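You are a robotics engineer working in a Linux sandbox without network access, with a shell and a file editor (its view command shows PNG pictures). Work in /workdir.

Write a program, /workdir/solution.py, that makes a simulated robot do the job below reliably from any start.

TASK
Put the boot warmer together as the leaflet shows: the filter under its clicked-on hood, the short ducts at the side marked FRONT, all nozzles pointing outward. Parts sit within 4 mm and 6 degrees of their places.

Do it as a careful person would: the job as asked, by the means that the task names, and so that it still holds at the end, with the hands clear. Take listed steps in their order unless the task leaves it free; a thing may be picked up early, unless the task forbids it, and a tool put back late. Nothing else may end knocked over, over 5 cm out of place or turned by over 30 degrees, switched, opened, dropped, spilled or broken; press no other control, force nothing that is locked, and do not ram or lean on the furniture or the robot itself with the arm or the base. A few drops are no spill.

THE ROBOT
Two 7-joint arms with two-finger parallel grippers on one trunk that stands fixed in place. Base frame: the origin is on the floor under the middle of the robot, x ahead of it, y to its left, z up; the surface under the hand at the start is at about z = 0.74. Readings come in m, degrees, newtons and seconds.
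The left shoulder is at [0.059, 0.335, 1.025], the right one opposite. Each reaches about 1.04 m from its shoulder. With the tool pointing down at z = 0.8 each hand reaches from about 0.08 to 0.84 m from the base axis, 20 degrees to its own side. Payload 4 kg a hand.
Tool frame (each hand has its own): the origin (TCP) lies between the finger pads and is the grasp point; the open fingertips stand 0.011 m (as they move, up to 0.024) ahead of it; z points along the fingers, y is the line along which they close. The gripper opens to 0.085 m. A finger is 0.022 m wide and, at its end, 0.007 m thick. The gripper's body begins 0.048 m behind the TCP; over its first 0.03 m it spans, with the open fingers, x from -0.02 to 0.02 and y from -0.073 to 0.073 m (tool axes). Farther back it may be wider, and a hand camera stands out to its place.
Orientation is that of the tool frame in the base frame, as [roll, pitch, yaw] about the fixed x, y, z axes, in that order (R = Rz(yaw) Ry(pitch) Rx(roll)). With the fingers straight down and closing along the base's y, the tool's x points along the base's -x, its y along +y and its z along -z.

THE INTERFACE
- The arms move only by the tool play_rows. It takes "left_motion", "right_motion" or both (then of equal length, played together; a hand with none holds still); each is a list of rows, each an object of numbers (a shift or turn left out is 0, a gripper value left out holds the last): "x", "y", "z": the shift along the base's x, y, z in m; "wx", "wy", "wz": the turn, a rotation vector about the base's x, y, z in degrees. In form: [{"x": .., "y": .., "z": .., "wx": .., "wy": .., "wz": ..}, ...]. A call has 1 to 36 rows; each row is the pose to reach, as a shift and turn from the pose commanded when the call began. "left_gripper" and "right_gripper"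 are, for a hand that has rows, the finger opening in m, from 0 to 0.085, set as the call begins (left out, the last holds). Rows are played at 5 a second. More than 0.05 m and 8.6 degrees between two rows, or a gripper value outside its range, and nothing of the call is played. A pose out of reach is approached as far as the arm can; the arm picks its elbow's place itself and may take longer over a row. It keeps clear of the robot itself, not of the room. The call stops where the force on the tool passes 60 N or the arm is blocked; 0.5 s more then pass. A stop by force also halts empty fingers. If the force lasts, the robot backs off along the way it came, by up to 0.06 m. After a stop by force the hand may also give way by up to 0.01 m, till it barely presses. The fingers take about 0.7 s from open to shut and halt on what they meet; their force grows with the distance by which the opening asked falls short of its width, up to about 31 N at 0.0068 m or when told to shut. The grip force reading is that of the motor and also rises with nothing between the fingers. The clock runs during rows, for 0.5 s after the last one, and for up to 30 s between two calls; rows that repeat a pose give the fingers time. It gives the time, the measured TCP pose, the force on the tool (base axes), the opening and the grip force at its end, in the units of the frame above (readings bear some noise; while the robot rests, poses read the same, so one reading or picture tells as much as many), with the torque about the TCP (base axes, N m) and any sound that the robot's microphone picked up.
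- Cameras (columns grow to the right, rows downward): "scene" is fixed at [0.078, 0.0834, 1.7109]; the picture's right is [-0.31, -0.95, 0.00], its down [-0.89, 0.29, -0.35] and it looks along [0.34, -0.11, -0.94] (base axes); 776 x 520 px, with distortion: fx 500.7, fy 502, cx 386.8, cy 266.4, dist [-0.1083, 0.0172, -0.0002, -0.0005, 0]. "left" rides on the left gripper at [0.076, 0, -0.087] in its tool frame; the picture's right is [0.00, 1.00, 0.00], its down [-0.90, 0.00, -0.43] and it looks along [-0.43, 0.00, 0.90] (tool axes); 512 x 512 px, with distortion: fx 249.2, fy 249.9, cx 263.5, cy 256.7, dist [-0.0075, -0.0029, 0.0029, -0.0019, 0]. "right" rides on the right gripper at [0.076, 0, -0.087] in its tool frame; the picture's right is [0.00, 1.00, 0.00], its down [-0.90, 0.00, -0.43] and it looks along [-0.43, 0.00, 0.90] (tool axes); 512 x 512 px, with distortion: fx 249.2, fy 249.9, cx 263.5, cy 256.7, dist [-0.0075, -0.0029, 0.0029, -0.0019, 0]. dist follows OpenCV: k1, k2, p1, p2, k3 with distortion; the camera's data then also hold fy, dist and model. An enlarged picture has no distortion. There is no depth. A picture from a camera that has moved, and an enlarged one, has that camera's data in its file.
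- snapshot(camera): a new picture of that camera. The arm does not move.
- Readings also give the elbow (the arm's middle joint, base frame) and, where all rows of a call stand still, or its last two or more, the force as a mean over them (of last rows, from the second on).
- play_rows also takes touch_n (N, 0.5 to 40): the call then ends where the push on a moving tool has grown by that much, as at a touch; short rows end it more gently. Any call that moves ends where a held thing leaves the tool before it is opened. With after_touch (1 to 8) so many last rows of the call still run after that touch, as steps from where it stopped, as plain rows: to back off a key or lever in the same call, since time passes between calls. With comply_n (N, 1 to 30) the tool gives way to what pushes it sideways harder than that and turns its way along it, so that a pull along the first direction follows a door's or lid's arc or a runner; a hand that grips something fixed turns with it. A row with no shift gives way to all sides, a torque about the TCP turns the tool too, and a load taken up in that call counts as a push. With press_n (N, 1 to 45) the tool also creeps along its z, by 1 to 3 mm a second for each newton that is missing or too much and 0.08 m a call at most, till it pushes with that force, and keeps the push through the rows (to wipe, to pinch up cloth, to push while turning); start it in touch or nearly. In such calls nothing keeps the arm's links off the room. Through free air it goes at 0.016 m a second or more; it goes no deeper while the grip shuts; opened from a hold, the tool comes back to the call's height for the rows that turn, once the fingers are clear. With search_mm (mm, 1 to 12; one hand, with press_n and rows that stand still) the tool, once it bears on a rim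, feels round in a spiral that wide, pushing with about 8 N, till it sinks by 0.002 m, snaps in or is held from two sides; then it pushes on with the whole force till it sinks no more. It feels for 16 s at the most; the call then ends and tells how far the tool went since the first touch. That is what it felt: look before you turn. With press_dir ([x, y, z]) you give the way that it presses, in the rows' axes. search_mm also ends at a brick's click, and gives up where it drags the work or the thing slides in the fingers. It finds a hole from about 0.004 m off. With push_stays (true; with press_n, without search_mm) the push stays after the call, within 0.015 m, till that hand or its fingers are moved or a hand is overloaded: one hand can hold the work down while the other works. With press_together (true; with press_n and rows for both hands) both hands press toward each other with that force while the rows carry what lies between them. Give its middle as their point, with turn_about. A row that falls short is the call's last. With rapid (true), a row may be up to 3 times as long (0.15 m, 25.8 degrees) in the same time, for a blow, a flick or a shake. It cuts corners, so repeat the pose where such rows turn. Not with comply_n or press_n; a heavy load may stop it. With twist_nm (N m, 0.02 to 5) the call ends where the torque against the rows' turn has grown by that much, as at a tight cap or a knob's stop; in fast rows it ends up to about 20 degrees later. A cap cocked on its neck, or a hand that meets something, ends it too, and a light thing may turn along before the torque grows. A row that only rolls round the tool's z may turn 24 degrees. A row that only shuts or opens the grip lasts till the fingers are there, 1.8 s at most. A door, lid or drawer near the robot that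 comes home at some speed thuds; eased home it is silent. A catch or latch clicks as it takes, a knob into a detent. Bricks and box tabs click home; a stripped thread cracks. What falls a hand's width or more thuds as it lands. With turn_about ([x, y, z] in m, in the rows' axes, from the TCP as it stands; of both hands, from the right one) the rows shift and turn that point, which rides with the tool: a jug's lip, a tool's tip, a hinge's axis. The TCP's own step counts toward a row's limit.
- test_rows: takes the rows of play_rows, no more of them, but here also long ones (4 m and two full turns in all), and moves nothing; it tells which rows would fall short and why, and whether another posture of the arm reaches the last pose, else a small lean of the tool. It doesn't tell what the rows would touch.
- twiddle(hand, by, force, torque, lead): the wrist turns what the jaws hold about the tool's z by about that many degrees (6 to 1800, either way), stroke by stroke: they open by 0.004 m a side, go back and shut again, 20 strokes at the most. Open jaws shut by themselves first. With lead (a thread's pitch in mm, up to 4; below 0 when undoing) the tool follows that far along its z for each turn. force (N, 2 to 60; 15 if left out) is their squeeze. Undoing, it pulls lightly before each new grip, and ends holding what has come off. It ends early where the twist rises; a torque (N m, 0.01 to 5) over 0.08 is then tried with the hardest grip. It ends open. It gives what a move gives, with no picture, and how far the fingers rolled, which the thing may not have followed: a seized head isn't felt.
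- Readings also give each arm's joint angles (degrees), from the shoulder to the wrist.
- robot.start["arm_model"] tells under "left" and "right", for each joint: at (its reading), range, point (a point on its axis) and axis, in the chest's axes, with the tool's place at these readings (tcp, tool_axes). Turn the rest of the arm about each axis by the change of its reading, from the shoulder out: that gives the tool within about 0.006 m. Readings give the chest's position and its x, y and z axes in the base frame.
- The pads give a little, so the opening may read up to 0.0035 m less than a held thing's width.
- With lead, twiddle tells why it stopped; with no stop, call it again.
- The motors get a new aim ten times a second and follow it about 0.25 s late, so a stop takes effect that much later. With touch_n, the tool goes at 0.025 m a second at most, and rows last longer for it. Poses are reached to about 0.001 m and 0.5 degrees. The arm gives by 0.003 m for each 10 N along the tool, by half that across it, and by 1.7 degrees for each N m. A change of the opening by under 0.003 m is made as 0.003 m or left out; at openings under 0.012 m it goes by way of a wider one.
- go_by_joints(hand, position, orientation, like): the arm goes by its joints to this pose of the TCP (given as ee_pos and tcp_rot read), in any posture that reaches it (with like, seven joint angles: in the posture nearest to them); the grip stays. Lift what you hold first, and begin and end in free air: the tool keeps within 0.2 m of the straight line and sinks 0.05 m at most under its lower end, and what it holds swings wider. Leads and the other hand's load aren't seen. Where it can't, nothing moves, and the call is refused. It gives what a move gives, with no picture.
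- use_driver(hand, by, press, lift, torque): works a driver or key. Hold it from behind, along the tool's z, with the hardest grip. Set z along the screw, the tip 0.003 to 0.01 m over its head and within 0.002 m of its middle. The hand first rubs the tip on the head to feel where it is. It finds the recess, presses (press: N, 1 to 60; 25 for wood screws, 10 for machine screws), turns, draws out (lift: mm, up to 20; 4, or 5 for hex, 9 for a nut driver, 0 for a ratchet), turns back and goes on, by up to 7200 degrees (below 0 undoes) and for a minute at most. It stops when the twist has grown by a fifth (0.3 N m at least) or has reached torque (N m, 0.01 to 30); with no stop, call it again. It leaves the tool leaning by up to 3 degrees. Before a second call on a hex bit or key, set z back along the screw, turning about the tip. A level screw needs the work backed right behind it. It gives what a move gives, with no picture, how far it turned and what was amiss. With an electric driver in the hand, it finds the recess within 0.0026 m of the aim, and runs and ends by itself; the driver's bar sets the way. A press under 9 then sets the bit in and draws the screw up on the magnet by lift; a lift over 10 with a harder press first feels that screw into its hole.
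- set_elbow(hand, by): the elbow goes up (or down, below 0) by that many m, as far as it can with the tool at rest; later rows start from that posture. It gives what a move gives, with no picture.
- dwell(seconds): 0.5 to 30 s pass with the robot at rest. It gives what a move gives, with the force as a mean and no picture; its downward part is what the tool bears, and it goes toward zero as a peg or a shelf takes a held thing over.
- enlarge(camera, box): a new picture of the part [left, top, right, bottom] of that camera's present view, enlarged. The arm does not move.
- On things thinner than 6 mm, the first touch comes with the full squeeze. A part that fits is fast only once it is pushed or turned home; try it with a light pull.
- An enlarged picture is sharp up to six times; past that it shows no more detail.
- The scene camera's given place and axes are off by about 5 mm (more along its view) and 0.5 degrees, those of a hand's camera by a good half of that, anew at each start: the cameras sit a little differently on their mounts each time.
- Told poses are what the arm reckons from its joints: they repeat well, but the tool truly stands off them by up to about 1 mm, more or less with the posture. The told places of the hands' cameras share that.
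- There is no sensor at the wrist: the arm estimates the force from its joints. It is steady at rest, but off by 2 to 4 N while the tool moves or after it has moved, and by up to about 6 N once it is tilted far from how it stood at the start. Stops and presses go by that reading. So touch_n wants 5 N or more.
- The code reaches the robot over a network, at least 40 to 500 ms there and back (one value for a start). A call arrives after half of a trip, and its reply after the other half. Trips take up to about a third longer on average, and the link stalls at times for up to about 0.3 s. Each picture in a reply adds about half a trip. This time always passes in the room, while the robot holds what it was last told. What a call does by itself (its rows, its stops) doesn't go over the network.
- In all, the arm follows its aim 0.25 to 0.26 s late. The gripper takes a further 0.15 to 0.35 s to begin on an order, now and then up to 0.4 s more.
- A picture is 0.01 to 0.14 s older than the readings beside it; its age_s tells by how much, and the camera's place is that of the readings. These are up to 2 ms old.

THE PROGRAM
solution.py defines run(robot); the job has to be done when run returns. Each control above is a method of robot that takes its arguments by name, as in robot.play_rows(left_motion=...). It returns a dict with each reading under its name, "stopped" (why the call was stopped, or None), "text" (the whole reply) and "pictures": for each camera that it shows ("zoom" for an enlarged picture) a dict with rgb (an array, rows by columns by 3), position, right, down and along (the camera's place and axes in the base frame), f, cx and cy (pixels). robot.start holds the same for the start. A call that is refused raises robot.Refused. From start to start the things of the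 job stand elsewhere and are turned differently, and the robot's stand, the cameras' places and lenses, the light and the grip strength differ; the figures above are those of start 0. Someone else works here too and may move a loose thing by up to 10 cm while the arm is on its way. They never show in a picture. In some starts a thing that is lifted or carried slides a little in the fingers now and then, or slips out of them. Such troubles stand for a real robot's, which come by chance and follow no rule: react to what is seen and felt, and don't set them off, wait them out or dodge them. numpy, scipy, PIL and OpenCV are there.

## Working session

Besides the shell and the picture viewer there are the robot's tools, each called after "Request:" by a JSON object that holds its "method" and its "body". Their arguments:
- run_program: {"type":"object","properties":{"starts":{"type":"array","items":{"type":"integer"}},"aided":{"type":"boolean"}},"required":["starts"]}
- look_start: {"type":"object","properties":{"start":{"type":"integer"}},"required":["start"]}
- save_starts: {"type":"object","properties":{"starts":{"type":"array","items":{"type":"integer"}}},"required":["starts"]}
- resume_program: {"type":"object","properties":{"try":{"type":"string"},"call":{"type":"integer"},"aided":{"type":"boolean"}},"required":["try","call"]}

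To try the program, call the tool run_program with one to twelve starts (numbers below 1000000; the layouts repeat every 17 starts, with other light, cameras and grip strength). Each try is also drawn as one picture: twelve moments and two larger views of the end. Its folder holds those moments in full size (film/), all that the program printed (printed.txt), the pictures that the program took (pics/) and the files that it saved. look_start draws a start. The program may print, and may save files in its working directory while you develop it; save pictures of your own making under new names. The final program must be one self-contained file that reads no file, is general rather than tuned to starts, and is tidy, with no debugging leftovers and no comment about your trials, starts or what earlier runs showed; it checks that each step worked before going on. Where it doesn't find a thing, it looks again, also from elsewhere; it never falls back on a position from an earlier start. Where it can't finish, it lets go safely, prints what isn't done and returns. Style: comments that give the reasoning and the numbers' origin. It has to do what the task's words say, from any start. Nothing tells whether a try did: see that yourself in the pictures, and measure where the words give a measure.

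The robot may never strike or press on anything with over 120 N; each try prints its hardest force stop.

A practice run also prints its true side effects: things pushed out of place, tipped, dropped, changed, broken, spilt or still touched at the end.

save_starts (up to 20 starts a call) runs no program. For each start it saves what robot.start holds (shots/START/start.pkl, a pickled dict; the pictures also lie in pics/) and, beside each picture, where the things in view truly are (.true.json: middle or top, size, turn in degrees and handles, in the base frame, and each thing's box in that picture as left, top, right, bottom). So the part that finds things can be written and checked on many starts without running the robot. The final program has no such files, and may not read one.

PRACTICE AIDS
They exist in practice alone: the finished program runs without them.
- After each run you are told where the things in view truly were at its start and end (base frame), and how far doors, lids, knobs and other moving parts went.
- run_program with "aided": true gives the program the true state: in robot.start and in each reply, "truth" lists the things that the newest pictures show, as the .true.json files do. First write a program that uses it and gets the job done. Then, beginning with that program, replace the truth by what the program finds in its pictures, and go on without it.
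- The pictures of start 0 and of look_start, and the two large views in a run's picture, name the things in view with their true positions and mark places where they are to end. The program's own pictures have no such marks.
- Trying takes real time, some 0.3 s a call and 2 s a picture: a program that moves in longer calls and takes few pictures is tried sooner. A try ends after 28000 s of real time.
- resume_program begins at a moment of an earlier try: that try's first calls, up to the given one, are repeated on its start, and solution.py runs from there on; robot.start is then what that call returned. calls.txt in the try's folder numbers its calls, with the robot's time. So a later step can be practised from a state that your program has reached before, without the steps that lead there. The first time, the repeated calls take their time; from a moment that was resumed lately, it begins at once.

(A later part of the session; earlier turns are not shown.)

Request:
{"method": "run_program", "body": {"starts": [3405,5020,6044,6009], "aided": true}}

```text
start 3405: the program ran to its end; ended at 1003 s after 420 calls; force stops 0; side effects: none; picture: runs/032_start3405/film.png
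truly, at the start (base frame, m): boot warmer base middle [0.64, 0.091, 0.768], turned -44.0 degrees; long air duct middle [0.595, 0.26, 0.8], turned -25.0 degrees; orange nozzle middle [0.404, 0.039, 0.784], turned -55.0 degrees; long air duct middle [0.806, -0.019, 0.8], turned -89.0 degrees; orange nozzle middle [0.648, -0.146, 0.784], turned -34.0 degrees; short air duct middle [0.421, 0.189, 0.773], turned -66.0 degrees; orange nozzle middle [0.344, 0.138, 0.784], turned -15.0 degrees; short air duct middle [0.87, -0.094, 0.773], turned 141.0 degrees; orange nozzle middle [0.743, -0.194, 0.784], turned -36.0 degrees; charcoal filter middle [0.496, -0.062, 0.765], turned 98.0 degrees; filter hood middle [0.55, -0.137, 0.75], turned -4.0 degrees; boot warmer leaflet middle [0.871, 0.156, 0.873], turned -45.0 degrees
truly, at the end (base frame, m): boot warmer base middle [0.64, 0.091, 0.768], turned -44.0 degrees; long air duct middle [0.716, 0.077, 0.84], turned -44.0 degrees; orange nozzle middle [0.632, 0.174, 0.929], turned 136.0 degrees; long air duct middle [0.624, 0.165, 0.84], turned -44.0 degrees; orange nozzle middle [0.649, 0.008, 0.874], turned -44.0 degrees; short air duct middle [0.657, 0.016, 0.813], turned -44.0 degrees; orange nozzle middle [0.724, 0.085, 0.929], turned 136.0 degrees; short air duct middle [0.565, 0.105, 0.813], turned 136.0 degrees; orange nozzle middle [0.557, 0.097, 0.874], turned -44.0 degrees; charcoal filter middle [0.64, 0.091, 0.787], turned -44.0 degrees; filter hood middle [0.64, 0.091, 0.807], turned -44.0 degrees
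1002 The boot warmer is put together.

start 5020: the program ran to its end; ended at 1238 s after 607 calls; force stops 0; side effects: none; picture: runs/032_start5020/film.png
truly, at the start (base frame, m): boot warmer base middle [0.64, 0.091, 0.768], turned -44.0 degrees; long air duct middle [0.595, 0.26, 0.8], turned -25.0 degrees; orange nozzle middle [0.404, 0.039, 0.784], turned -55.0 degrees; long air duct middle [0.806, -0.019, 0.8], turned -89.0 degrees; orange nozzle middle [0.648, -0.146, 0.784], turned -34.0 degrees; short air duct middle [0.421, 0.189, 0.773], turned -66.0 degrees; orange nozzle middle [0.344, 0.138, 0.784], turned -15.0 degrees; short air duct middle [0.87, -0.094, 0.773], turned 141.0 degrees; orange nozzle middle [0.743, -0.194, 0.784], turned -36.0 degrees; charcoal filter middle [0.496, -0.062, 0.765], turned 98.0 degrees; filter hood middle [0.55, -0.137, 0.75], turned -4.0 degrees; boot warmer leaflet middle [0.871, 0.156, 0.873], turned -45.0 degrees
truly, at the end (base frame, m): boot warmer base middle [0.654, 0.092, 0.768], turned -51.0 degrees; long air duct middle [0.727, 0.068, 0.84], turned -51.0 degrees; orange nozzle middle [0.736, 0.076, 0.929], turned 129.0 degrees; long air duct middle [0.646, 0.168, 0.84], turned -51.0 degrees; orange nozzle middle [0.655, 0.176, 0.929], turned 129.0 degrees; short air duct middle [0.661, 0.016, 0.813], turned -51.0 degrees; orange nozzle middle [0.572, 0.109, 0.874], turned -51.0 degrees; short air duct middle [0.581, 0.116, 0.813], turned 129.0 degrees; orange nozzle middle [0.652, 0.008, 0.874], turned -51.0 degrees; charcoal filter middle [0.653, 0.093, 0.787], turned 129.0 degrees; filter hood middle [0.654, 0.092, 0.807], turned -51.0 degrees
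642 Looking again: the base is not as it was thought to be.
1238 The boot warmer is put together.

start 6044: the program ran to its end; ended at 882 s after 431 calls; force stops 0; side effects: none; picture: runs/032_start6044/film.png
truly, at the start (base frame, m): boot warmer base middle [0.633, 0.077, 0.768], turned -60.0 degrees; long air duct middle [0.572, 0.269, 0.8], turned -49.0 degrees; orange nozzle middle [0.399, 0.065, 0.784], turned -50.0 degrees; long air duct middle [0.732, -0.048, 0.8], turned -117.0 degrees; orange nozzle middle [0.634, -0.175, 0.784], turned -37.0 degrees; short air duct middle [0.489, 0.231, 0.773], turned -43.0 degrees; orange nozzle middle [0.422, 0.185, 0.784], turned -91.0 degrees; short air duct middle [0.868, -0.099, 0.773], turned -7.0 degrees; orange nozzle middle [0.77, -0.208, 0.784], turned -39.0 degrees; charcoal filter middle [0.467, 0.002, 0.765], turned 16.0 degrees; filter hood middle [0.511, -0.051, 0.75], turned -63.0 degrees
truly, at the end (base frame, m): boot warmer base middle [0.633, 0.077, 0.768], turned -60.0 degrees; long air duct middle [0.701, 0.043, 0.84], turned 120.0 degrees; orange nozzle middle [0.712, 0.049, 0.929], turned 120.0 degrees; long air duct middle [0.637, 0.153, 0.84], turned -59.0 degrees; orange nozzle middle [0.619, -0.006, 0.874], turned -60.0 degrees; short air duct middle [0.629, 0.0, 0.813], turned 120.0 degrees; orange nozzle middle [0.647, 0.159, 0.929], turned 121.0 degrees; short air duct middle [0.564, 0.111, 0.813], turned 120.0 degrees; orange nozzle middle [0.554, 0.105, 0.874], turned -60.0 degrees; charcoal filter middle [0.633, 0.077, 0.787], turned -60.0 degrees; filter hood middle [0.633, 0.077, 0.807], turned 120.0 degrees
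881 The boot warmer is put together.

start 6009: the program ran to its end; ended at 719 s after 388 calls; force stops 0; side effects: none; picture: runs/032_start6009/film.png
truly, at the start (base frame, m): boot warmer base middle [0.527, -0.114, 0.768], turned -96.0 degrees; long air duct middle [0.522, 0.04, 0.8], turned -175.0 degrees; orange nozzle middle [0.364, 0.068, 0.784], turned -72.0 degrees; long air duct middle [0.569, -0.265, 0.8], turned 125.0 degrees; orange nozzle middle [0.446, -0.282, 0.784], turned -90.0 degrees; short air duct middle [0.558, 0.161, 0.773], turned -77.0 degrees; orange nozzle middle [0.343, 0.14, 0.784], turned -118.0 degrees; short air duct middle [0.594, -0.359, 0.773], turned -86.0 degrees; orange nozzle middle [0.483, -0.409, 0.784], turned -69.0 degrees; charcoal filter middle [0.329, -0.08, 0.765], turned -67.0 degrees; filter hood middle [0.363, -0.286, 0.75], turned 41.0 degrees; red heel stud middle [0.359, -0.53, 0.765], turned -90.0 degrees; silver stud middle [0.359, -0.485, 0.762], turned -90.0 degrees; yellow toe cleat middle [0.359, -0.575, 0.762], turned -90.0 degrees; short stud block middle [0.359, -0.53, 0.749], turned -90.0 degrees; silver stud middle [0.359, -0.693, 0.762], turned -90.0 degrees
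truly, at the end (base frame, m): boot warmer base middle [0.527, -0.114, 0.768], turned -96.0 degrees; long air duct middle [0.575, -0.055, 0.84], turned 84.0 degrees; orange nozzle middle [0.48, -0.044, 0.874], turned -97.0 degrees; long air duct middle [0.562, -0.182, 0.84], turned 84.0 degrees; orange nozzle middle [0.587, -0.056, 0.929], turned 84.0 degrees; short air duct middle [0.492, -0.046, 0.813], turned -96.0 degrees; orange nozzle middle [0.467, -0.171, 0.874], turned -97.0 degrees; short air duct middle [0.478, -0.173, 0.813], turned -97.0 degrees; orange nozzle middle [0.573, -0.183, 0.929], turned 84.0 degrees; charcoal filter middle [0.527, -0.114, 0.787], turned -96.0 degrees; filter hood middle [0.527, -0.114, 0.807], turned 84.0 degrees; yellow toe cleat middle [0.359, -0.575, 0.762], turned -90.0 degrees; red heel stud middle [0.359, -0.53, 0.765], turned -90.0 degrees; silver stud middle [0.359, -0.693, 0.762], turned -90.0 degrees; silver stud middle [0.359, -0.485, 0.762], turned -90.0 degrees; short stud block middle [0.359, -0.53, 0.749], turned -90.0 degrees
719 The boot warmer is put together.
```

```bash
cd /workdir && cat dev/sumlog.sh; bash dev/sumlog.sh 032 2>&1 | head -60; echo; grep -n "" runs/032_start5020/log.txt | sed -n 1,140p | cut -c1-200
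```

```text
#!/bin/bash
# summary of a run number
for d in /workdir/runs/$1_*; do echo "== $(basename $d) $(grep -c PLAN $d/log.txt) plans, $(grep -c search_mm $d/log.txt) searches, $(grep -c '  held' $d/log.txt) looks, $(grep -c REFUSED $d/log.txt) refused; $(tail -1 $d/log.txt)"; grep "PRINT\|Traceback\|Error" $d/log.txt | grep -v "is put together" | cut -c1-150 | head -${2:-8}; done
== 032_start3405 11 plans, 0 searches, 11 looks, 0 refused; [1001.5 c420 p115] END real 804
== 032_start5020 15 plans, 0 searches, 15 looks, 0 refused; [1238.3 c607 p167] END real 1013
[ 641.6 c315 p94] PRINT Looking again: the base is not as it was thought to be.
== 032_start6009 10 plans, 0 searches, 11 looks, 0 refused; [ 718.9 c388 p111] END real 631
== 032_start6044 11 plans, 0 searches, 11 looks, 0 refused; [ 881.4 c431 p115] END real 731

1:[  66.4 c25 p9]   swing right [  79.  -12.   45.  102.   11.   90. -135.] [ -93.   11. -129.  100.   11.   90. -137.]
2:[ 142.4 c48 p16]   swing left [  81.  -12.   46.  102.   12.   90. -136.] [ -92.   11. -129.  101.   12.   90. -138.]
3:[ 209.6 c84 p32] CAL [[0.51, 2.75, 2.46, 0.13, -0.16, -0.55], [0.06, 0.4, -2.32, -0.03, 0.65, -0.12]] [0.65, 0.76]
4:[ 220.2 c88 p34] SCENE 6 views; base [640.2, 90.9, 769.9] -43.8 seated [] [-0.14, -0.12, -0.11, -0.1, -0.16, -0.16, -0.06, -0.08, -0.09, -0.05] loose no[405,38,784]0/0.80 no[649,-145,784]0/0.83 no[7
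5:[ 220.2 c88 p34] PLAN place 0 filter direct left w 14.0 tilt 0 0 from [496.0, -63.0, 765.0] lean 0 to [640.0, 91.0, 787.0] lean 0 real 166
6:[ 240.3 c90 p34]   swing right [ 60. -14. 101. 116. -37.  75. 114.] [-111.   12.  -73.  115.  -40.   74.  114.]
7:[ 256.0 c96 p36]   refit filter [-2.2, 0.3, -0.0] 0.5 [0.94, 0.94, 0.94] vs truth [-1.9, -1.0, -0.0] yaw 0.0 lean 0.0/0
8:[ 261.6 c100 p36]   feel 0.0 F [-0.8, -1.0, -0.4]
9:[ 262.7 c101 p36]   gap 14.0
10:[ 264.3 c103 p37]   lift False [0.41, 0.5, 0.49, 0.46, 0.92, 0.9, 0.92]
11:[ 267.6 c106 p39]   refit base [-0.9, -0.9, -0.0] 0.0 [0.92, 0.92, 0.91] vs truth [-0.6, -1.0, 1.9] yaw 0.2 lean 0.0/0
12:[ 267.6 c107 p40]   held [0.6, 0.4, 0.0] turn [0.6, -0.1, -0.2] n 10 0.74 0.81 0.88 vs truth [-1.3, -1.5, -0.5] yaw 0.3 lean 0.3/1
13:[ 278.0 c112 p40]   feel 6.3 F [-1.0, -1.1, -0.6]
14:[ 281.1 c116 p42]   seated? filter 0.89 ([0.1, 0.5, 0.0], 0.6) vs truth [-0.5, -0.6, -0.1] yaw 0.3 lean 0.0/0
15:[ 281.1 c116 p42] PLAN place 1 hood direct left w 71.0 tilt 0 0 from [551.0, -137.0, 750.0] lean 0 to [639.0, 90.0, 806.0] lean 0 real 215
16:[ 311.4 c126 p44]   refit hood [-2.7, -0.3, -0.0] 0.0 [0.92, 0.92, 0.92] vs truth [-1.5, -0.0, 0.4] yaw 0.6 lean 0.0/0
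17:[ 315.0 c128 p44]   feel -0.0 F [-0.5, -0.7, -0.3]
18:[ 316.8 c129 p44]   gap 70.7
19:[ 318.4 c131 p45]   lift False [0.16, 0.18, 0.08, 0.07, 0.54, 0.95, 0.95]
20:[ 322.0 c134 p47]   refit base [-0.0, 0.5, -0.0] 0.0 [0.85, 0.84, 0.84] vs truth [-0.7, -0.5, 1.9] yaw 0.2 lean 0.0/0
21:[ 322.0 c135 p48]   held [0.2, 0.6, 0.0] turn [0.1, -0.1, -0.1] n 10 0.8 0.91 0.97 vs truth [-1.8, -0.2, 0.1] yaw -0.0 lean 0.2/0
22:[ 328.3 c137 p48]   feel 7.5 F [-2.0, -0.2, -0.1]
23:[ 329.7 c138 p48]    play {'press_n': 12, 'press_dir': [0, 0, -1]} z [639.3, 91.1, 822.9] F [-6.1, 1.8, 12.2]   
24:[ 331.0 c139 p48]    play {'press_n': 20, 'press_dir': [0, 0, -1]} z [638.8, 91.5, 821.8] F [-9.4, 2.5, 19.0]  HEARD snap 
25:[ 332.4 c140 p48]    play {'press_n': 6, 'press_dir': [0, 0, -1]} z [638.9, 91.5, 821.9] F [-5.2, 0.3, 5.9]   
26:[ 335.9 c144 p50]   seated? hood 0.94 ([-0.3, 0.2, 0.1], 0.1) vs truth [-1.0, -0.3, -0.6] yaw 0.3 lean 0.0/0
27:[ 335.9 c144 p50] PLAN place 2 long duct direct left w 44.6 tilt -10 -10 from [594.0, 260.0, 800.0] lean 0 to [715.0, 77.0, 840.0] lean 0 real 262
28:[ 352.1 c154 p52]   refit long duct [-0.9, -0.3, -0.1] 1.4 [0.85, 0.85, 0.84] vs truth [-2.0, -0.4, 0.4] yaw 0.0 lean 0.0/0
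29:[ 358.6 c157 p52]   feel -0.2 F [0.2, -1.0, -0.5]
30:[ 363.9 c161 p52]   gap 44.5
31:[ 365.7 c163 p53]   lift False [0.41, 0.42, 0.44, 0.56, 0.67, 0.92, 0.94]
32:[ 369.1 c166 p55]   refit base [0.1, -0.2, -0.0] 0.0 [0.93, 0.93, 0.94] vs truth [-0.6, -0.7, 1.9] yaw 0.2 lean 0.0/0
33:[ 369.1 c167 p56]   held [0.9, 0.3, 3.5] turn [0.1, 0.8, -0.1] n 20 0.8 0.75 0.95 vs truth [-1.7, 0.1, -0.2] yaw -0.3 lean 0.9/1
34:[ 378.3 c171 p56]   feel 6.3 F [-0.9, -1.2, -0.3]
35:[ 381.5 c175 p58]   seated? long duct 0.82 ([-0.4, 0.2, -0.1], 0.4) vs truth [-1.8, -0.4, 0.4] yaw 0.0 lean 0.1/0
36:[ 381.5 c175 p58] PLAN place 3 long duct direct left w 32.6 tilt 30 30 from [806.0, -18.0, 801.0] lean 0 to [622.0, 165.0, 840.0] lean 0 real 305
37:[ 403.2 c185 p60]   refit long duct [0.5, -0.3, 0.0] 1.3 [0.88, 0.87, 0.87] vs truth [0.3, 0.4, 0.5] yaw 0.3 lean 0.0/0
38:[ 411.3 c189 p60]   feel -0.2 F [0.0, -1.0, -0.7]
39:[ 412.6 c190 p60]   gap 32.5
40:[ 414.4 c192 p61]   lift False [0.35, 0.4, 0.37, 0.57, 0.61, 0.6, 0.79]
41:[ 418.6 c195 p63]   refit base [1.0, 0.7, 0.0] 0.1 [0.73, 0.71, 0.73] vs truth [0.4, 0.0, 1.9] yaw 0.3 lean 0.0/0
42:[ 418.6 c196 p64]   held [0.2, -0.0, -0.9] turn [0.7, 0.3, -0.4] n 20 0.81 0.85 0.85 vs truth [-0.1, 0.9, 0.7] yaw 0.4 lean 0.8/1
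43:[ 427.7 c200 p64]   feel 6.6 F [-0.2, -0.1, -0.7]
44:[ 430.8 c204 p66]   seated? long duct 0.91 ([-0.0, -0.0, -0.0], 0.6) vs truth [-0.6, 1.2, 0.5] yaw 0.4 lean 0.0/0
45:[ 430.8 c204 p66] PLAN place 4 short duct direct left w 32.6 tilt 0 0 from [421.0, 188.0, 773.0] lean 0 to [658.0, 16.0, 813.0] lean 0 real 348
46:[ 437.1 c206 p66]   swing right [-18. -14.  48. 132. -42.  82. -56.] [ 163.   13. -133.  132.  -43.   81.  -56.]
47:[ 452.5 c214 p68]   refit short duct [0.5, 1.6, 0.0] 1.0 [0.94, 0.94, 0.94] vs truth [0.5, 1.1, 0.0] yaw 0.5 lean 0.0/0
48:[ 458.8 c217 p68]   feel -0.2 F [-1.2, -0.8, 0.8]
49:[ 462.5 c220 p68]   gap 32.8
50:[ 464.2 c222 p69]   lift False [0.21, 0.2, 0.21, 0.33, 0.39, 0.59, 0.91]
51:[ 468.0 c225 p71]   refit base [-0.2, 0.1, -0.0] 0.5 [0.81, 0.81, 0.8] vs truth [0.2, 0.1, 1.9] yaw -0.2 lean 0.0/0
52:[ 468.0 c226 p72]   held [0.7, 0.2, -0.0] turn [0.5, 0.2, -0.5] n 10 0.8 0.81 0.86 vs truth [-0.9, 0.7, -0.3] yaw 0.0 lean 0.6/1
53:[ 476.7 c230 p72]   feel 6.3 F [-0.6, -1.2, 0.4]
54:[ 479.8 c234 p74]   seated? short duct 0.86 ([-0.1, -0.2, 0.5], 0.6) vs truth [0.0, 0.6, -0.1] yaw 0.7 lean 0.0/0
55:[ 479.8 c234 p74] PLAN place 5 short duct DETOUR right w 32.6 tilt 40 40 from [871.0, -93.0, 773.0] lean 0 to [508.0, -16.0, 773.0] lean 0 real 395
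56:[ 493.8 c238 p74]   swing left [ 13. -13.  52. 127. -41.  74. 114.] [-165.   12. -128.  126.  -42.   73.  113.]
57:[ 510.3 c244 p76]   refit short duct [0.7, -0.4, 0.0] 0.2 [0.9, 0.91, 0.91] vs truth [1.2, 0.6, 0.0] yaw 0.1 lean 0.0/0
58:[ 518.3 c248 p76]   feel -0.2 F [3.9, 0.2, -0.2]
59:[ 523.2 c252 p76]   gap 32.5
60:[ 524.7 c254 p77]   lift False [0.12, 0.12, 0.16, 0.24, 0.23, 0.74, 0.88]
61:[ 529.1 c258 p80]   held [0.3, -0.3, 1.1] turn [0.3, -1.5, -0.3] n 20 0.93 0.84 0.91 vs truth [0.2, 0.9, -0.8] yaw -0.2 lean 1.4/0
62:[ 537.0 c262 p80]   feel 5.7 F [1.4, 0.3, 0.6]
63:[ 540.3 c265 p81]   refit short duct [-0.0, -0.3, -0.0] 0.0 [0.9, 0.9, 0.91] vs truth [-0.0, 0.7, -0.0] yaw 0.0 lean 0.0/0
64:[ 540.3 c265 p81] PLAN place 5 short duct direct left w 32.6 tilt 0 0 from [508.0, -16.0, 773.0] lean 0 to [565.0, 106.0, 813.0] lean 0 real 445
65:[ 565.9 c275 p83]   refit short duct [-1.2, -0.3, 0.1] 0.1 [0.92, 0.93, 0.92] vs truth [-1.2, 0.4, 0.1] yaw -0.1 lean 0.0/0
66:[ 571.0 c277 p83]   feel -0.1 F [-0.2, -0.9, 0.0]
67:[ 572.4 c278 p83]   gap 32.5
68:[ 574.2 c280 p84]   lift False [0.24, 0.24, 0.24, 0.31, 0.38, 0.73, 0.87]
69:[ 578.0 c283 p86]   refit base [-0.4, 0.9, 0.0] 0.8 [0.81, 0.81, 0.81] vs truth [-0.2, 1.0, 1.9] yaw 0.6 lean 0.0/0
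70:[ 578.0 c284 p87]   held [-0.2, 0.4, -0.0] turn [0.1, 0.2, -0.1] n 10 0.82 0.79 0.9 vs truth [-0.8, 0.3, 0.3] yaw 0.3 lean 0.4/0
71:[ 586.5 c288 p87]   feel 6.1 F [-0.9, -0.4, 0.2]
72:[ 589.7 c292 p89]   seated? short duct 0.77 ([-0.1, -0.1, 0.5], 0.5) vs truth [-0.4, 0.7, -0.1] yaw -0.3 lean 0.0/0
73:[ 589.7 c292 p89] PLAN place 6 nozzle direct left w 32.6 tilt 30 30 from [344.0, 138.0, 784.0] lean 0 to [723.0, 87.0, 929.0] lean 0 real 489
74:[ 619.0 c302 p91]   refit nozzle [-1.0, -0.9, -0.0] 0.6 [0.92, 0.92, 0.92] vs truth [-0.9, -1.0, -0.2] yaw 0.3 lean 0.0/0
75:[ 626.6 c306 p91]   feel -0.6 F [-2.0, -1.6, 0.0]
76:[ 629.1 c308 p91]   gap 32.8
77:[ 630.7 c310 p92]   lift False [0.21, 0.29, 0.26, 0.38, 0.42, 0.82, 0.88]
78:[ 641.6 c314 p93]   stray 227
79:[ 641.6 c315 p94] PRINT Looking again: the base is not as it was thought to be.
80:[ 669.9 c324 p95]   feel 44.1 F [-0.8, -0.9, 1.4]
81:[ 744.6 c354 p103] SCENE 6 views; base [653.8, 92.4, 770.0] -51.1 seated [0, 1, 2, 3, 4, 5] [-0.0, 0.9, 0.84, 0.8, 0.82, 0.79, -0.12, -0.11, -0.17, -0.1] loose no[649,-145,784]0/0.83 no[745,-193,78
82:[ 744.6 c354 p103] PLAN place 6 nozzle direct left w 32.6 tilt 30 30 from [405.0, 38.0, 784.0] lean 0 to [735.0, 76.0, 929.0] lean 0 real 616
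83:[ 775.8 c362 p105]   refit nozzle [-0.9, 0.1, -0.0] 0.1 [0.95, 0.96, 0.94] vs truth [-0.4, -0.4, -0.2] yaw 0.3 lean 0.0/0
84:[ 782.3 c365 p105]   feel -0.6 F [-0.9, -1.3, 0.9]
85:[ 787.1 c369 p105]   gap 32.5
86:[ 788.7 c371 p106]   lift False [0.21, 0.22, 0.34, 0.35, 0.37, 0.86, 0.92]
87:[ 798.1 c375 p108]   refit base [-0.2, -0.9, 0.0] 0.0 [0.85, 0.85, 0.85] vs truth [-0.4, -0.5, 2.0] yaw -0.1 lean 0.0/0
88:[ 798.1 c376 p109]   held [0.7, 0.6, 7.2] turn [0.3, -1.9, -0.5] n 20 0.78 0.9 0.85 vs truth [-0.6, -0.0, 0.1] yaw -0.1 lean 2.0/2
89:[ 807.0 c380 p109]   feel 6.2 F [-1.8, -0.9, 0.8]
90:[ 810.1 c384 p111]   seated? nozzle 0.93 ([0.7, 0.7, -0.3], 0.2) vs truth [-0.4, -0.3, -0.2] yaw 0.1 lean 0.0/0
91:[ 810.1 c384 p111] PLAN place 7 nozzle DETOUR right w 32.6 tilt 0 0 from [649.0, -145.0, 784.0] lean 0 to [440.0, -28.0, 784.0] lean 0 real 670
92:[ 838.7 c394 p113]   refit nozzle [-0.9, -0.9, -0.0] 0.4 [0.92, 0.92, 0.91] vs truth [-0.0, -0.2, -0.2] yaw -0.1 lean 0.0/0
93:[ 846.9 c398 p113]   feel -1.1 F [-0.6, 0.7, 0.3]
94:[ 852.3 c402 p113]   gap 32.5
95:[ 853.8 c404 p114]   lift False [0.24, 0.25, 0.3, 0.35, 0.57, 0.83, 0.84]
96:[ 857.2 c408 p117]   held [-1.6, -0.1, -0.0] turn [0.1, 0.1, -0.1] n 10 0.95 0.89 0.89 vs truth [0.0, -0.3, 0.3] yaw -0.1 lean 0.3/0
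97:[ 864.5 c412 p117]   feel 6.7 F [1.7, -0.4, 1.3]
98:[ 867.7 c415 p118]   refit nozzle [-0.3, 0.6, -0.0] 0.3 [0.93, 0.92, 0.93] vs truth [0.7, -0.4, -0.2] yaw -0.3 lean 0.0/0
99:[ 867.7 c415 p118] PLAN place 7 nozzle direct left w 32.6 tilt 0 0 from [440.0, -27.0, 784.0] lean 0 to [655.0, 175.0, 929.0] lean 0 real 714
100:[ 893.5 c425 p120]   refit nozzle [-0.4, -0.0, -0.0] 0.2 [0.94, 0.94, 0.94] vs truth [0.3, -0.4, -0.3] yaw -0.1 lean 0.0/0
101:[ 901.7 c429 p120]   feel -0.4 F [-1.2, -0.2, 0.1]
102:[ 907.1 c433 p120]   gap 32.5
103:[ 908.7 c435 p121]   lift False [0.2, 0.2, 0.25, 0.36, 0.61, 0.9, 0.9]
104:[ 917.5 c439 p123]   refit base [-0.1, 0.5, 0.0] 0.1 [0.91, 0.91, 0.91] vs truth [-0.5, 0.0, 2.0] yaw -0.0 lean 0.0/0
105:[ 917.5 c440 p124]   held [-0.6, 0.0, 0.0] turn [0.4, 0.2, -0.0] n 10 0.82 0.89 0.78 vs truth [-0.8, -0.4, -0.7] yaw 0.2 lean 0.5/1
106:[ 926.0 c444 p124]   feel 6.2 F [-0.9, -1.4, 0.4]
107:[ 929.3 c448 p126]   seated? nozzle 0.83 ([0.2, 0.6, -0.4], 0.4) vs truth [-0.3, -0.3, -0.2] yaw 0.4 lean 0.0/0
108:[ 929.3 c448 p126] PLAN place 8 nozzle direct right w 32.6 tilt -10 -10 from [745.0, -193.0, 784.0] lean 0 to [652.0, 9.0, 874.0] lean 0 real 767
109:[ 942.1 c452 p126]   swing left [-10. -12.  60. 130. -39.  83. -54.] [ 173.   12. -119.  129.  -41.   83.  -54.]
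110:[ 957.8 c458 p128]   refit nozzle [-1.3, -1.3, -0.0] 0.0 [0.92, 0.93, 0.94] vs truth [0.5, -0.3, -0.2] yaw 0.1 lean 0.0/0
111:[ 965.8 c462 p128]   feel -0.6 F [-0.1, 1.5, 0.6]
112:[ 971.1 c466 p128]   gap 32.8
113:[ 972.9 c468 p129]   lift False [0.21, 0.25, 0.29, 0.48, 0.88, 0.88, 0.91]
114:[ 976.5 c471 p131]   refit base [0.3, -0.5, -0.0] 0.1 [0.85, 0.85, 0.85] vs truth [-0.1, -0.5, 2.0] yaw -0.1 lean 0.0/0
115:[ 976.5 c472 p132]   held [0.5, 0.1, 0.1] turn [0.0, 0.5, 0.1] n 20 0.76 0.84 0.83 vs truth [-0.1, -0.3, -1.2] yaw -0.1 lean 0.2/0
116:[ 985.4 c476 p132]   feel 5.4 F [2.3, -0.5, 6.1]
117:[ 988.9 c480 p134]   seated? nozzle 0.77 ([0.2, -0.2, -0.7], 0.5) vs truth [0.9, 0.4, -0.2] yaw -0.4 lean 0.0/0
118:[ 988.9 c480 p134] PLAN place 9 nozzle DETOUR right w 32.6 tilt -1 1 from [328.0, 61.0, 760.0] lean 71 to [440.0, -28.0, 763.0] lean 69 real 819
119:[1001.7 c482 p134]   swing left [-13. -14.  56. 126. -28.  93. 132.] [ 165.   12. -126.  126.  -29.   94.  132.]
120:[1018.0 c490 p136]   refit nozzle [0.0, -0.0, 0.9] 2.4 [0.93, 0.95, 0.95] vs truth [-0.2, -0.6, -0.7] yaw -0.1 lean 70.1/70
121:[1025.6 c494 p136]   feel 0.4 F [-0.1, 0.9, 1.4]
122:[1030.4 c498 p136]   gap 32.5
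123:[1032.0 c500 p137]   lift False [0.19, 0.2, 0.24, 0.28, 0.25, 0.86, 0.79]
124:[1038.3 c505 p140]   held [0.9, -0.2, 15.2] turn [0.1, 3.0, -0.1] n 10 0.8 0.94 0.71 vs truth [-0.1, -0.4, 1.7] yaw 0.2 lean 71.8/72
125:[1042.8 c511 p143]   held [-1.2, 0.2, 3.9] turn [0.0, 0.0, -0.1] n 10 0.8 0.89 0.82 vs truth [0.0, 0.8, -2.2] yaw -0.1 lean 68.8/69
126:[1048.2 c513 p143]   feel 3.1 F [1.2, 0.8, 2.1]
127:[1051.3 c516 p144]   refit nozzle [-0.4, -0.9, -1.7] 1.0 [0.9, 0.9, 0.9] vs truth [-0.4, 0.1, -1.1] yaw 0.2 lean 69.9/70
128:[1051.3 c516 p144] PLAN place 9 nozzle DETOUR right w 32.6 tilt -20 50 from [440.0, -29.0, 761.0] lean 70 to [408.0, 108.0, 784.0] lean 0 real 873
129:[1055.6 c518 p144]   swing left [ 24. -14.  94. 118. -24.  94. 132.] [-150.   11.  -80.  117.  -27.   94.  133.]
130:[1072.0 c526 p146]   refit nozzle [0.5, -0.1, 0.4] 0.9 [0.95, 0.96, 0.94] vs truth [0.1, -0.0, -0.7] yaw 0.2 lean 70.8/70
131:[1079.8 c530 p146]   feel -0.1 F [1.3, 0.1, 1.2]
132:[1084.6 c534 p146]   gap 32.5
133:[1086.4 c536 p147]   lift False [0.25, 0.3, 0.38, 0.6, 0.66, 0.75, 0.83]
134:[1090.6 c540 p150]   held [0.9, -0.3, -1.1] turn [0.1, -0.5, 0.0] n 20 0.81 0.85 0.77 vs truth [1.0, -0.5, 0.2] yaw -0.1 lean 0.6/1
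135:[1098.0 c544 p150]   feel 6.7 F [0.7, 0.4, 1.1]
136:[1101.1 c547 p151]   refit nozzle [-0.8, 0.9, -0.0] 0.3 [0.89, 0.91, 0.9] vs truth [-0.8, 0.9, -0.2] yaw 0.3 lean 0.0/0
137:[1101.1 c547 p151] PLAN place 9 nozzle direct left w 32.6 tilt 0 0 from [407.0, 109.0, 784.0] lean 0 to [572.0, 108.0, 874.0] lean 0 real 914
138:[1118.8 c551 p151]   swing right [ 23. -14.  54. 127. -43.  68. 109.] [-155.   12. -126.  126.  -44.   67.  109.]
139:[1134.8 c557 p153]   refit nozzle [-0.5, -0.9, -0.0] 0.1 [0.95, 0.95, 0.96] vs truth [-1.2, -0.0, -0.2] yaw 0.2 lean 0.0/0
140:[1139.9 c559 p153]   feel 0.3 F [-1.1, -1.3, -0.2]
```

```bash
cd /workdir/dev && cat calls.py; sed -n 308,328p ../runs/032_start5020/calls.txt | cut -c1-260; cat wrap.py | head -80
```

```text
from devutil import *
S=load(); R=Run(S,sys.argv[1]); a,b=int(sys.argv[2]),int(sys.argv[3])
for n in range(a,b+1):
    name,k,r=R.rec[n-1]
    if name!='play_rows': print(n,name,k); continue
    h='left' if 'left_motion' in k else 'right'; m=k[h+'_motion']
    f=lambda w:[round(w[c]*(1e3 if len(c)==1 else 1),1) for c in('x','y','z','wx','wy','wz')]
    print(n,h,len(m),'first',f(m[0]),'last',f(m[-1]),{a:b for a,b in k.items() if 'motion' not in a})
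    if r:
        t=tool_of(S,r,h); p=S.posture(h,t)
        print('    ->',r['t'],r[h+'_ee_pos'],r[h+'_tcp_rot'],'j',r[h+'_joint angles'],'model len/bend/roll',np.round(p[1],3),np.round(p[2:]),r['stopped'])
        if 'text' in sys.argv: print(r['text'])
308 629.1 s play_rows
309 630.7 s play_rows
310 630.7 s enlarge
311 635.5 s play_rows
312 640.5 s play_rows
313 641.6 s play_rows
314 641.6 s enlarge
315 641.8 s enlarge
316 647.8 s go_by_joints
317 648.9 s play_rows
318 653.6 s play_rows
319 658.1 s play_rows
320 659.5 s play_rows
321 659.5 s enlarge
322 661.4 s play_rows
323 665.9 s play_rows
324 669.9 s play_rows
325 671.0 s play_rows
326 673.0 s play_rows
327 674.3 s play_rows
328 675.9 s play_rows


# ================= development logging (not part of the final program) =================
import pickle as _pk, time as _tm, traceback as _tb, builtins as _bi
_LOG=open('log.txt','w'); _REC=[]; _T0=_tm.time(); _ST={'t':0,'truth':None,'pic':0}
_KIND={'boot warmer base':'base','long air duct':'long duct','short air duct':'short duct','orange nozzle':'nozzle','charcoal filter':'filter','filter hood':'hood'}
def _log(*a):
    _LOG.write(f"[{_ST['t']:6.1f} c{len(_REC)} p{_ST['pic']}] "+' '.join(str(x) for x in a)+'\n'); _LOG.flush()
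def print(*a):
    _log('PRINT',*a); _bi.print(f"{_ST['t']:.0f}",*a)
def _r(v,k=1e3,d=1): return np.round(np.asarray(v,float)*k,d).tolist()
def _vs(b):
    T=[t for t in _ST['truth'] or [] if _KIND.get(t['name'])==b.kind]
    if not T: return ''
    t=min(T,key=lambda t:np.linalg.norm(np.array(t['centre'])-b.centre))
    return f"vs truth {_r(b.centre-t['centre'])} yaw {(bearing(b.pose[:3,0])-t['yaw']+90)%180-90:.1f} lean {lean_of(b):.1f}/{t['tilt']}"
class _Robot:
    def __init__(s,r): s._r=r; s.start=r.start; s.Refused=r.Refused
    def __getattr__(s,name):
        f=getattr(s._r,name)
        def call(**k):
            try: r=f(**k)
            except s.Refused as e:
                _log('REFUSED',name,e); _REC.append((name,k,None)); raise
            _ST['t']=r.get('t',_ST['t'])
            if r.get('truth'): _ST['truth']=r['truth']+[t for t in _ST['truth'] or [] if not any(u['name']==t['name'] and np.linalg.norm(np.subtract(u['centre'],t['centre']))<.03 for u in r['truth'])][:15]
            q={a:b for a,b in r.items() if a!='pictures'}
            if r.get('pictures'):
                _ST['pic']+=1
                q['pictures']={c:{a:b for a,b in p.items() if a!='rgb'} for c,p in r['pictures'].items()}
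            _REC.append((name,k,q))
            if name!='play_rows' and (r.get('heard') or r['stopped']): _log('  ',name,r['stopped'],r.get('heard'))
            if name=='play_rows' and ((r['stopped'] and 'as much as was asked' not in r['stopped']) or r.get('heard') or 'press_n' in k):
                h='left' if 'left_motion' in k else 'right'
                _log('   play',{a:b for a,b in k.items() if 'motion' not in a},'z',_r(r[h+'_ee_pos']),'F',r[h+'_contact_force'],(r['stopped'] or '')[:90],'HEARD '+str(r['heard']) if r.get('heard') else '',[l[:150] for l in r['text'].split('\n') if 'first touch' in l] or '')
            return r
        return call
def _hook(owner,name,after=None,before=None):
    f=owner[name] if isinstance(owner,dict) else getattr(owner,name)
    def g(*a,**k):
        c=before(*a,**k) if before else None
        r=f(*a,**k)
        if after: after(r,c,*a,**k)
        return r
    if isinstance(owner,dict): owner[name]=g
    else: setattr(owner,name,g)
_SC=[]
_hook(globals(),'agreement',lambda r,c,*a:_SC.append(round(float(r[0]),2)))
def _tilt(t): return int(round(np.degrees(np.arcsin(-t[2,0]))))
_hook(Job,'next_plan',lambda r,c,j,place:_log(f'PLAN place {place}',r[0].part.kind,'direct' if r[1] else 'DETOUR',r[0].side,'w',_r(r[0].grip.width),'tilt',_tilt(r[0].part.pose@r[0].grip.pose),_tilt(r[0].goal.pose@r[0].grip.pose),'from',_r(r[0].part.centre,d=0),f'lean {lean_of(r[0].part):.0f}','to',_r(r[0].goal.centre,d=0),f'lean {lean_of(r[0].goal):.0f}',f'real {_tm.time()-_T0:.0f}'))
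def _clr(*a,**k): _SC.clear()
_hook(globals(),'refit',lambda r,c,b,*a,**k:_log('  refit',b.kind,_r(r.centre-b.centre),f'{apart(r.pose,b.pose)[1]:.1f}',_SC[-3:],_vs(r)),_clr)
def _held(r,c,j,arm,v):
    _log('  held',_r(arm.held.centre-c.centre),'turn',_r(turn_between(c.pose,arm.held.pose),1),'n',len(_SC)-9,max(_SC[:9]),max(_SC[9:]),round(float(edges_in_place(arm.load()[0],[v],j.scene.bodies())),2),_vs(arm.load()[0]))
def _held0(j,arm,v): _SC.clear(); return arm.held
_hook(globals(),'offset',lambda r,c,a,b:_ST.__setitem__('off',(_r(a.centre-b.centre),round(float(r[1]),1))))
_hook(Job,'find_held',_held,_held0)
_hook(Arm,'feel_to',lambda r,c,arm,g:_log('  feel',_r(r),'F',arm.reading('contact_force')))
_hook(Arm,'set_gap',lambda r,c,arm,g:g==0 and _log('  gap',_r(arm.gap)))
def _sw(r,c,arm,g):
    j=np.array(arm.reading('joint angles')); m=posture(arm.side,arm.tool)[2]
    if abs(j-m).max()>25: _log('  swing',arm.side,j.round(),m.round())
_hook(Arm,'swing_over',_sw)
_hook(Scene,'stray_area',lambda r,c,*a:_log('  stray',int(r)) if r>150 else None)
def _seated(r,c,g,views,o,n=0):
    if len(views)<=2: _log('  seated?',g.kind,_SC[-1],_ST['off'],r is not None and _vs(r))
    else: _ST.setdefault('ss',[]).append(_SC[-1] if r else -_SC[-1])
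_hook(globals(),'seated_fit',_seated)
_hook(Scene,'__init__',lambda r,c,s,views,far,b,e:_log('SCENE',len(views),'views; base',_r(b.centre),f'{bearing(b.pose[:3,0]):.1f}','seated',sorted(s.seated),_ST['ss'][-10:],'loose',' '.join(f"{p.kind[:2]}{_r(p.centre,d=0)}{int(lean_of(p))}/{float(agreement(p,views,s.bodies(but=p))[0]):.2f}".replace('.0,',',').replace('.0]',']').replace(' ','') for p in s.loose)))
_EP=[]
_hook(globals(),'edges_in_place',lambda r,c,*a:_EP.append(round(float(r),2)))
_hook(globals(),'stayed_behind',lambda r,c,*a:_log('  lift',bool(r),_EP[-7:]))
_PADS=[]
_hook(globals(),'line_up_camera',lambda r,c,v,p:_PADS.append((v,p)))
_hook(Job,'calibrate',lambda r,c,j,t:_log('CAL',[_r(a.camera.error/IN_SI,1,2) for a in j.arms.values()],[round(float(edges_in_place(p,[v],[])),2) for v,p in _PADS[-2:]]))
_hook(globals(),'right_way_up',lambda r,c,p,*a:COLOUR[p.kind]==GREY and _wayup(_SC[-(4 if p.kind=='hood' else 2):]))
def _wayup(s):
    if max(s[1:])>s[0]-.1: _log('  way up',s)
def _look(r,c,arm,*b):
    j=_ST.get('job'); sc=j and j.scene
```

```bash
cd /workdir/dev && cat src/d_arm.py
```

```text
# ---------------------------------------------------------------- the arms

# From the arm model: shoulder to elbow, elbow to wrist, and wrist to TCP.
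UPPER_ARM, FOREARM, HAND_LENGTH = 0.4208, 0.3143, 0.3095
# Shoulder-to-wrist distances that the arm follows; stretched straight it would be 0.735.
NEAREST, FARTHEST = 0.28, 0.722
# The wrist's bend stops at 117 degrees, and posture() can put it a few too low.
MOST_BEND = 113
# With the elbow right over the shoulder the first joint has no defined angle and wanders off to its stop.
ELBOW_OUT = 15
# With a raised wrist this far from the shoulder, the elbow is well in front of it. Work begins from there, so that
# the shoulder afterwards leans back instead of winding round.
ELBOW_AHEAD = 0.58
# A move by the joints may sink 50 mm; from this height the fingertips then still clear the leaflet (1.005).
HIGH = 1.11
# The hand comes to a part and leaves it along its fingers, over this distance.
STAND_OFF = 70 * MM
# Room under a travelling hand and its load: half for cut corners, half for a load that slides down.
LEEWAY = 26 * MM


def shoulder(side):
    return np.array([0.059, 0.335 * SIDE[side], 1.025])


def hand_down(position, heading, tilt=0):
    """Fingers down, with the camera on the heading's side and the hand leaning that way by tilt."""
    return pose_of(position, turn(Z, heading) @ turn(Y, tilt) @ turn(X, 180))


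def upright(tool):
    return hand_down(tool[:3, 3], bearing(tool[:3, 1]) + 90)


def at_height(tool, height):
    return shifted(tool, (height - tool[2, 3]) * Z)


def drawn_back(tool, distance):
    return tool @ pose_of(-distance * Z)


def posture(side, tools):
    """With the elbow up and a little out: the wrists, their distances from the shoulder, and the joint angles."""
    wrists = tools[..., :3, 3] - HAND_LENGTH * tools[..., :3, 2]
    length = np.linalg.norm(wrists - shoulder(side), axis=-1, keepdims=True)
    outward = unit(wrists - shoulder(side))
    along = (UPPER_ARM ** 2 - FOREARM ** 2 + length ** 2) / (2 * length)
    up = unit(Z - outward * outward[..., 2:])
    up = unit(up + np.tan(np.radians(ELBOW_OUT)) * SIDE[side] * np.cross(up, outward))
    elbow = outward * along + up * np.sqrt(np.maximum(UPPER_ARM ** 2 - along ** 2, MM ** 2))
    links = [Z, unit(elbow), unit(outward * length - elbow), tools[..., :3, 2]]
    hinges = [Y, *(unit(np.cross(a, b)) for a, b in itertools.pairwise(links)), -tools[..., :3, 1]]
    # The chain rolls about each link and bends about each hinge; the right arm's readings are mirrored.
    chain = [vector for pair in zip(hinges, links) for vector in pair] + hinges[-1:]
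    joints = np.stack([np.arctan2((np.cross(a, b) * axis).sum(-1), (a * b).sum(-1))
                       for a, axis, b in zip(chain, chain[1:], chain[2:])], -1)
    return wrists, length[..., 0], np.degrees(joints) * [-SIDE[side], 1, SIDE[side], 1, SIDE[side], 1, SIDE[side]]


def within_reach(side, tool, nearest=NEAREST):
    """The pose, if the arm can follow it; else shifted level to or from the shoulder, its fingers turned outward."""
    for _ in range(20):
        line = tool[:3, 3] - HAND_LENGTH * tool[:3, 2] - shoulder(side)
        least, most = np.sqrt(np.maximum(np.square([nearest, FARTHEST]) - line[2] ** 2, 0.01))
        radius = np.linalg.norm(line[:2])
        tool = shifted(tool, [*(line[:2] * (np.clip(radius, least, most) / radius - 1)), 0])
        if posture(side, tool)[2][5] < MOST_BEND:
            break
        tool = pose_of(tool[:3, 3], turn(unit(np.cross(line, Z)), 3) @ tool[:3, :3])
    return tool


def line_between(start, goal, swing=0.0, step=35 * MM):
    """Poses from start to goal, no more than a row apart, that swing by so many degrees about the vertical."""
    rest = turn_between(start, pose_of(rotation=turn(Z, -swing)) @ goal)
    shift = goal[:3, 3] - start[:3, 3]
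    count = int(np.ceil(max(np.linalg.norm(shift) / step, np.hypot(swing, np.linalg.norm(rest)) / 7.5, 1) - 1e-6))
    return [pose_of(start[:3, 3] + shift * s, turn(Z, swing * s) @ turn(rest, s) @ start[:3, :3])
            for s in np.arange(1, count + 1) / count]


class Link:
    """Passes calls on to the robot, and keeps the latest readings and whether a click has been heard."""

    def __init__(self, robot):
        self.robot, self.readings, self.clicked = robot, dict(robot.start), False

    def call(self, control, **arguments):
        try:
            reply = getattr(self.robot, control)(**arguments)
        except self.robot.Refused as refusal:
            raise Trouble(f"a call was refused ({refusal})") from refusal
        self.readings.update(reply)
        self.clicked |= any(sound in str(reply.get("heard")) for sound in ("snap", "click"))
        return reply


class Arm:
    """One arm with its gripper and camera."""

    def __init__(self, link, side):
        self.link, self.side = link, side
        self.held = None  # the part in the fingers, posed in the tool frame
        self.entry = self.tool  # where the last move by the joints ended
        picture = self.picture([0, 0, 512, 512])
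        self.camera = Camera(picture)
        self.mount = inverse(self.tool) @ told_pose(picture)
        self.focal, self.middle = picture["f"], np.array([picture["cx"], picture["cy"]])

    def reading(self, name):
        return self.link.readings[f"{self.side}_{name}"]

    @property
    def tool(self):
        axes = Rotation.from_euler("xyz", self.reading("tcp_rot"), degrees=True)
        return pose_of(self.reading("ee_pos"), axes.as_matrix())

    @property
    def gap(self):
        return self.reading("finger_gap")

    def load(self, tool=None):
        """The held part, if any, in a list, as it stands with the tool at that pose."""
        return [self.held.at((self.tool if tool is None else tool) @ self.held.pose)] if self.held else []

    def moving(self, tool):
        return [hand_body(tool, self.gap)] + self.load(tool)

    def picture(self, frame):
        return self.link.call("enlarge", camera=self.side, box=frame)["pictures"]["zoom"]

    def picture_of(self, *bodies):
        """A picture of these bodies, enlarged up to five times; without any, the whole picture."""
        if not bodies:
            return self.picture([0, 0, 512, 512])
        local = carry(inverse(self.tool @ self.mount), np.vstack([body.corners for body in bodies]))
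        pixels = np.clip(self.middle + self.focal * local[:, :2] / np.maximum(local[:, 2:], MM), 0, 512)
        size = int(np.clip(1.15 * np.ptp(pixels, axis=0).max() + 24, 104, 512))
        corner = np.clip((pixels.min(0) + pixels.max(0) - size) / 2, 0, 512 - size).astype(int)
        return self.picture([*corner.tolist(), *(corner + size).tolist()])

    def play(self, poses, gap=None, **options):
        """Run through the poses; returns why the arm stopped early, or None."""
        if gap is not None:
            options[self.side + "_gripper"] = float(gap)
        # 20 rows turn by 150 degrees at most, so their rotation vectors are unambiguous.
        for first in range(0, len(poses), 20):
            now = self.tool
            if first and apart(now, poses[first - 1])[0] > 20 * MM:
                return "out of reach"
            batch = line_between(now, poses[first]) + poses[first + 1:first + 20]
            rows = [dict(zip(("x", "y", "z", "wx", "wy", "wz"),
                             map(float, [*(pose[:3, 3] - now[:3, 3]), *turn_between(now, pose)]))) for pose in batch]
            stop = self.link.call("play_rows", **{self.side + "_motion": rows}, **options)["stopped"]
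            # The thinnest part is 14 mm thick.
            if self.held and (self.gap < 6 * MM or "left the tool" in str(stop)):
                kind, self.held = self.held.kind, None
                raise Trouble(f"the {kind} slipped out of the fingers")
            if stop:
                return stop
        return None

    def follow(self, poses, gap=None, **options):
        """Move through free air; any stop or falling short is trouble."""
        poses = [self.tool] + [within_reach(self.side, pose) for pose in poses]
        poses = [pose for pair in itertools.pairwise(poses) for pose in line_between(*pair, step=45 * MM)]
        stop = self.play(poses, gap, **options)
        distance, angle = apart(self.tool, poses[-1])
        if stop or distance > 20 * MM or angle > 6:
            raise Trouble(f"the {self.side} hand did not get through: {stop or 'out of reach'}")

    def move(self, goal, gap=None, step=35 * MM):
        """Go straight to a pose and come to rest; the two extra rows let the arm's lag run out."""
        self.follow(line_between(self.tool, goal, step=step) + [goal] * 2, gap)

    def settle(self, goal):
        """Go to a pose as exactly as the arm can, correcting by the pose that it reports."""
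        for _ in range(3):
            distance, angle = apart(self.tool, goal)
            if distance < 0.4 * MM and angle < 0.3:
                return
            self.move(goal)
        distance, angle = apart(self.tool, goal)
        if distance > 2 * MM or angle > 1.5:
            raise Trouble(f"the {self.side} hand cannot take up its pose")

    def feel_to(self, goal):
        """Go slowly to a pose until something is touched; returns how much of the way is then left."""
        way = unit(goal[:3, 3] - self.tool[:3, 3])
        # 8 N is well over the force reading's error, and in rows of 3 mm the arm's lag adds little to it.
        self.play(line_between(self.tool, goal, step=3 * MM), touch_n=8)
        return (goal[:3, 3] - self.tool[:3, 3]) @ way

    def press(self, force, **options):
        self.play([self.tool] * 4, press_n=force, press_dir=[0, 0, -1], **options)

    def press_till_click(self, forces):
        for force in forces:
            self.press(force)
            if self.link.clicked:
                break
        # A push leaves the arm's aim well under its pose; this takes most of that back.
        self.press(6)

    def set_gap(self, gap):
        self.play([self.tool], gap)

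    def way_across(self, start, goal):
        """The shortest way between two poses that keeps the wrist's joints off their stops (117 and 175 degrees)."""
        swing = wrap(bearing(goal[:3, 1]) - bearing(start[:3, 1]))
        a, b, ways = upright(start), upright(goal), []
        for turned in swing + np.array([0, -360, 360]):
            ways += [line_between(start, goal, turned),
                     line_between(start, a) + line_between(a, b, turned) + line_between(b, goal)]

        def excess(way):
            joints = posture(self.side, np.array(way))[2]
            rolls = np.unwrap([self.reading("joint angles")[6], *joints[:, 6]], period=360)[1:]
            bends = joints[:, 5]
            return max(abs(rolls).max() - 168, bends.max() - MOST_BEND, 15 - bends.min(), 0) + len(way) / 20

        return min(ways, key=excess)

    def travel(self, goal, skyline):
        """Go to the lowest clear pose over goal, keeping low, so that a load that slips has not far to fall."""
        way = [self.tool] + self.way_across(self.tool, goal)
        heights = np.array([self.tool[2, 3]] + [0] * (len(way) - 2) + [goal[2, 3]])
        # Where the arm can follow a pose depends on its height, and the height needed on where it is.
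        for _ in range(3):
            poses = [within_reach(self.side, at_height(pose, max(height, min(heights[[0, -1]]))))
                     for pose, height in zip(way, heights)]
            needed = [pose[2, 3] + LEEWAY - GRID.headroom(self.moving(pose), skyline) for pose in poses]
            heights = np.maximum(heights, needed)
            # One rise and one descent are enough.
            heights = np.minimum(np.maximum.accumulate(heights), np.maximum.accumulate(heights[::-1])[::-1])
        # Each step is made at the greater height of its two ends.
        across = [at_height(pose, height) for pose, height in zip(way, ndimage.maximum_filter1d(heights, 3))]
        end = at_height(goal, heights[-1])
        self.follow(line_between(way[0], across[0]) + across + line_between(across[-1], end) + [end] * 2)

    def rise(self):
        """Go straight up from among the things, and stand the hand upright."""
        # A wrist at its stop may end the first stage early; the second frees it.
        with contextlib.suppress(Trouble):
            self.follow(line_between(self.tool, at_height(self.tool, max(self.tool[2, 3], 1.02))))
        try:
            self.follow(line_between(self.tool, at_height(upright(self.tool), HIGH)))
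        except Trouble:
            # A shoulder that has wound up to its stop unwinds on the way back.
            self.follow(self.way_across(self.tool, self.entry), touch_n=15)

    def swing_over(self, goal):
        """Take the empty hand high over a pose by its joints, which also sets the elbow where posture() has it."""
        if self.tool[2, 3] < HIGH - 30 * MM:
            self.rise()
        goal = within_reach(self.side, goal if goal[2, 3] > HIGH - 30 * MM else at_height(upright(goal), HIGH))
        joints = posture(self.side, goal)[2]
        if abs(joints[0]) + abs(joints[2]) > 180:
            # An elbow behind the shoulder is reached by leaning back, not by winding the shoulder up to its stops.
            joints[:3] = wrap(joints[0] + 180), -joints[1], wrap(joints[2] + 180)
        try:
            self.link.call("go_by_joints", hand=self.side, position=goal[:3, 3].tolist(), like=joints.tolist(),
                           orientation=Rotation.from_matrix(goal[:3, :3]).as_euler("xyz", degrees=True).tolist())
        except Trouble:
            self.follow(self.way_across(self.tool, goal))
        self.move(goal)
        self.entry = goal
```

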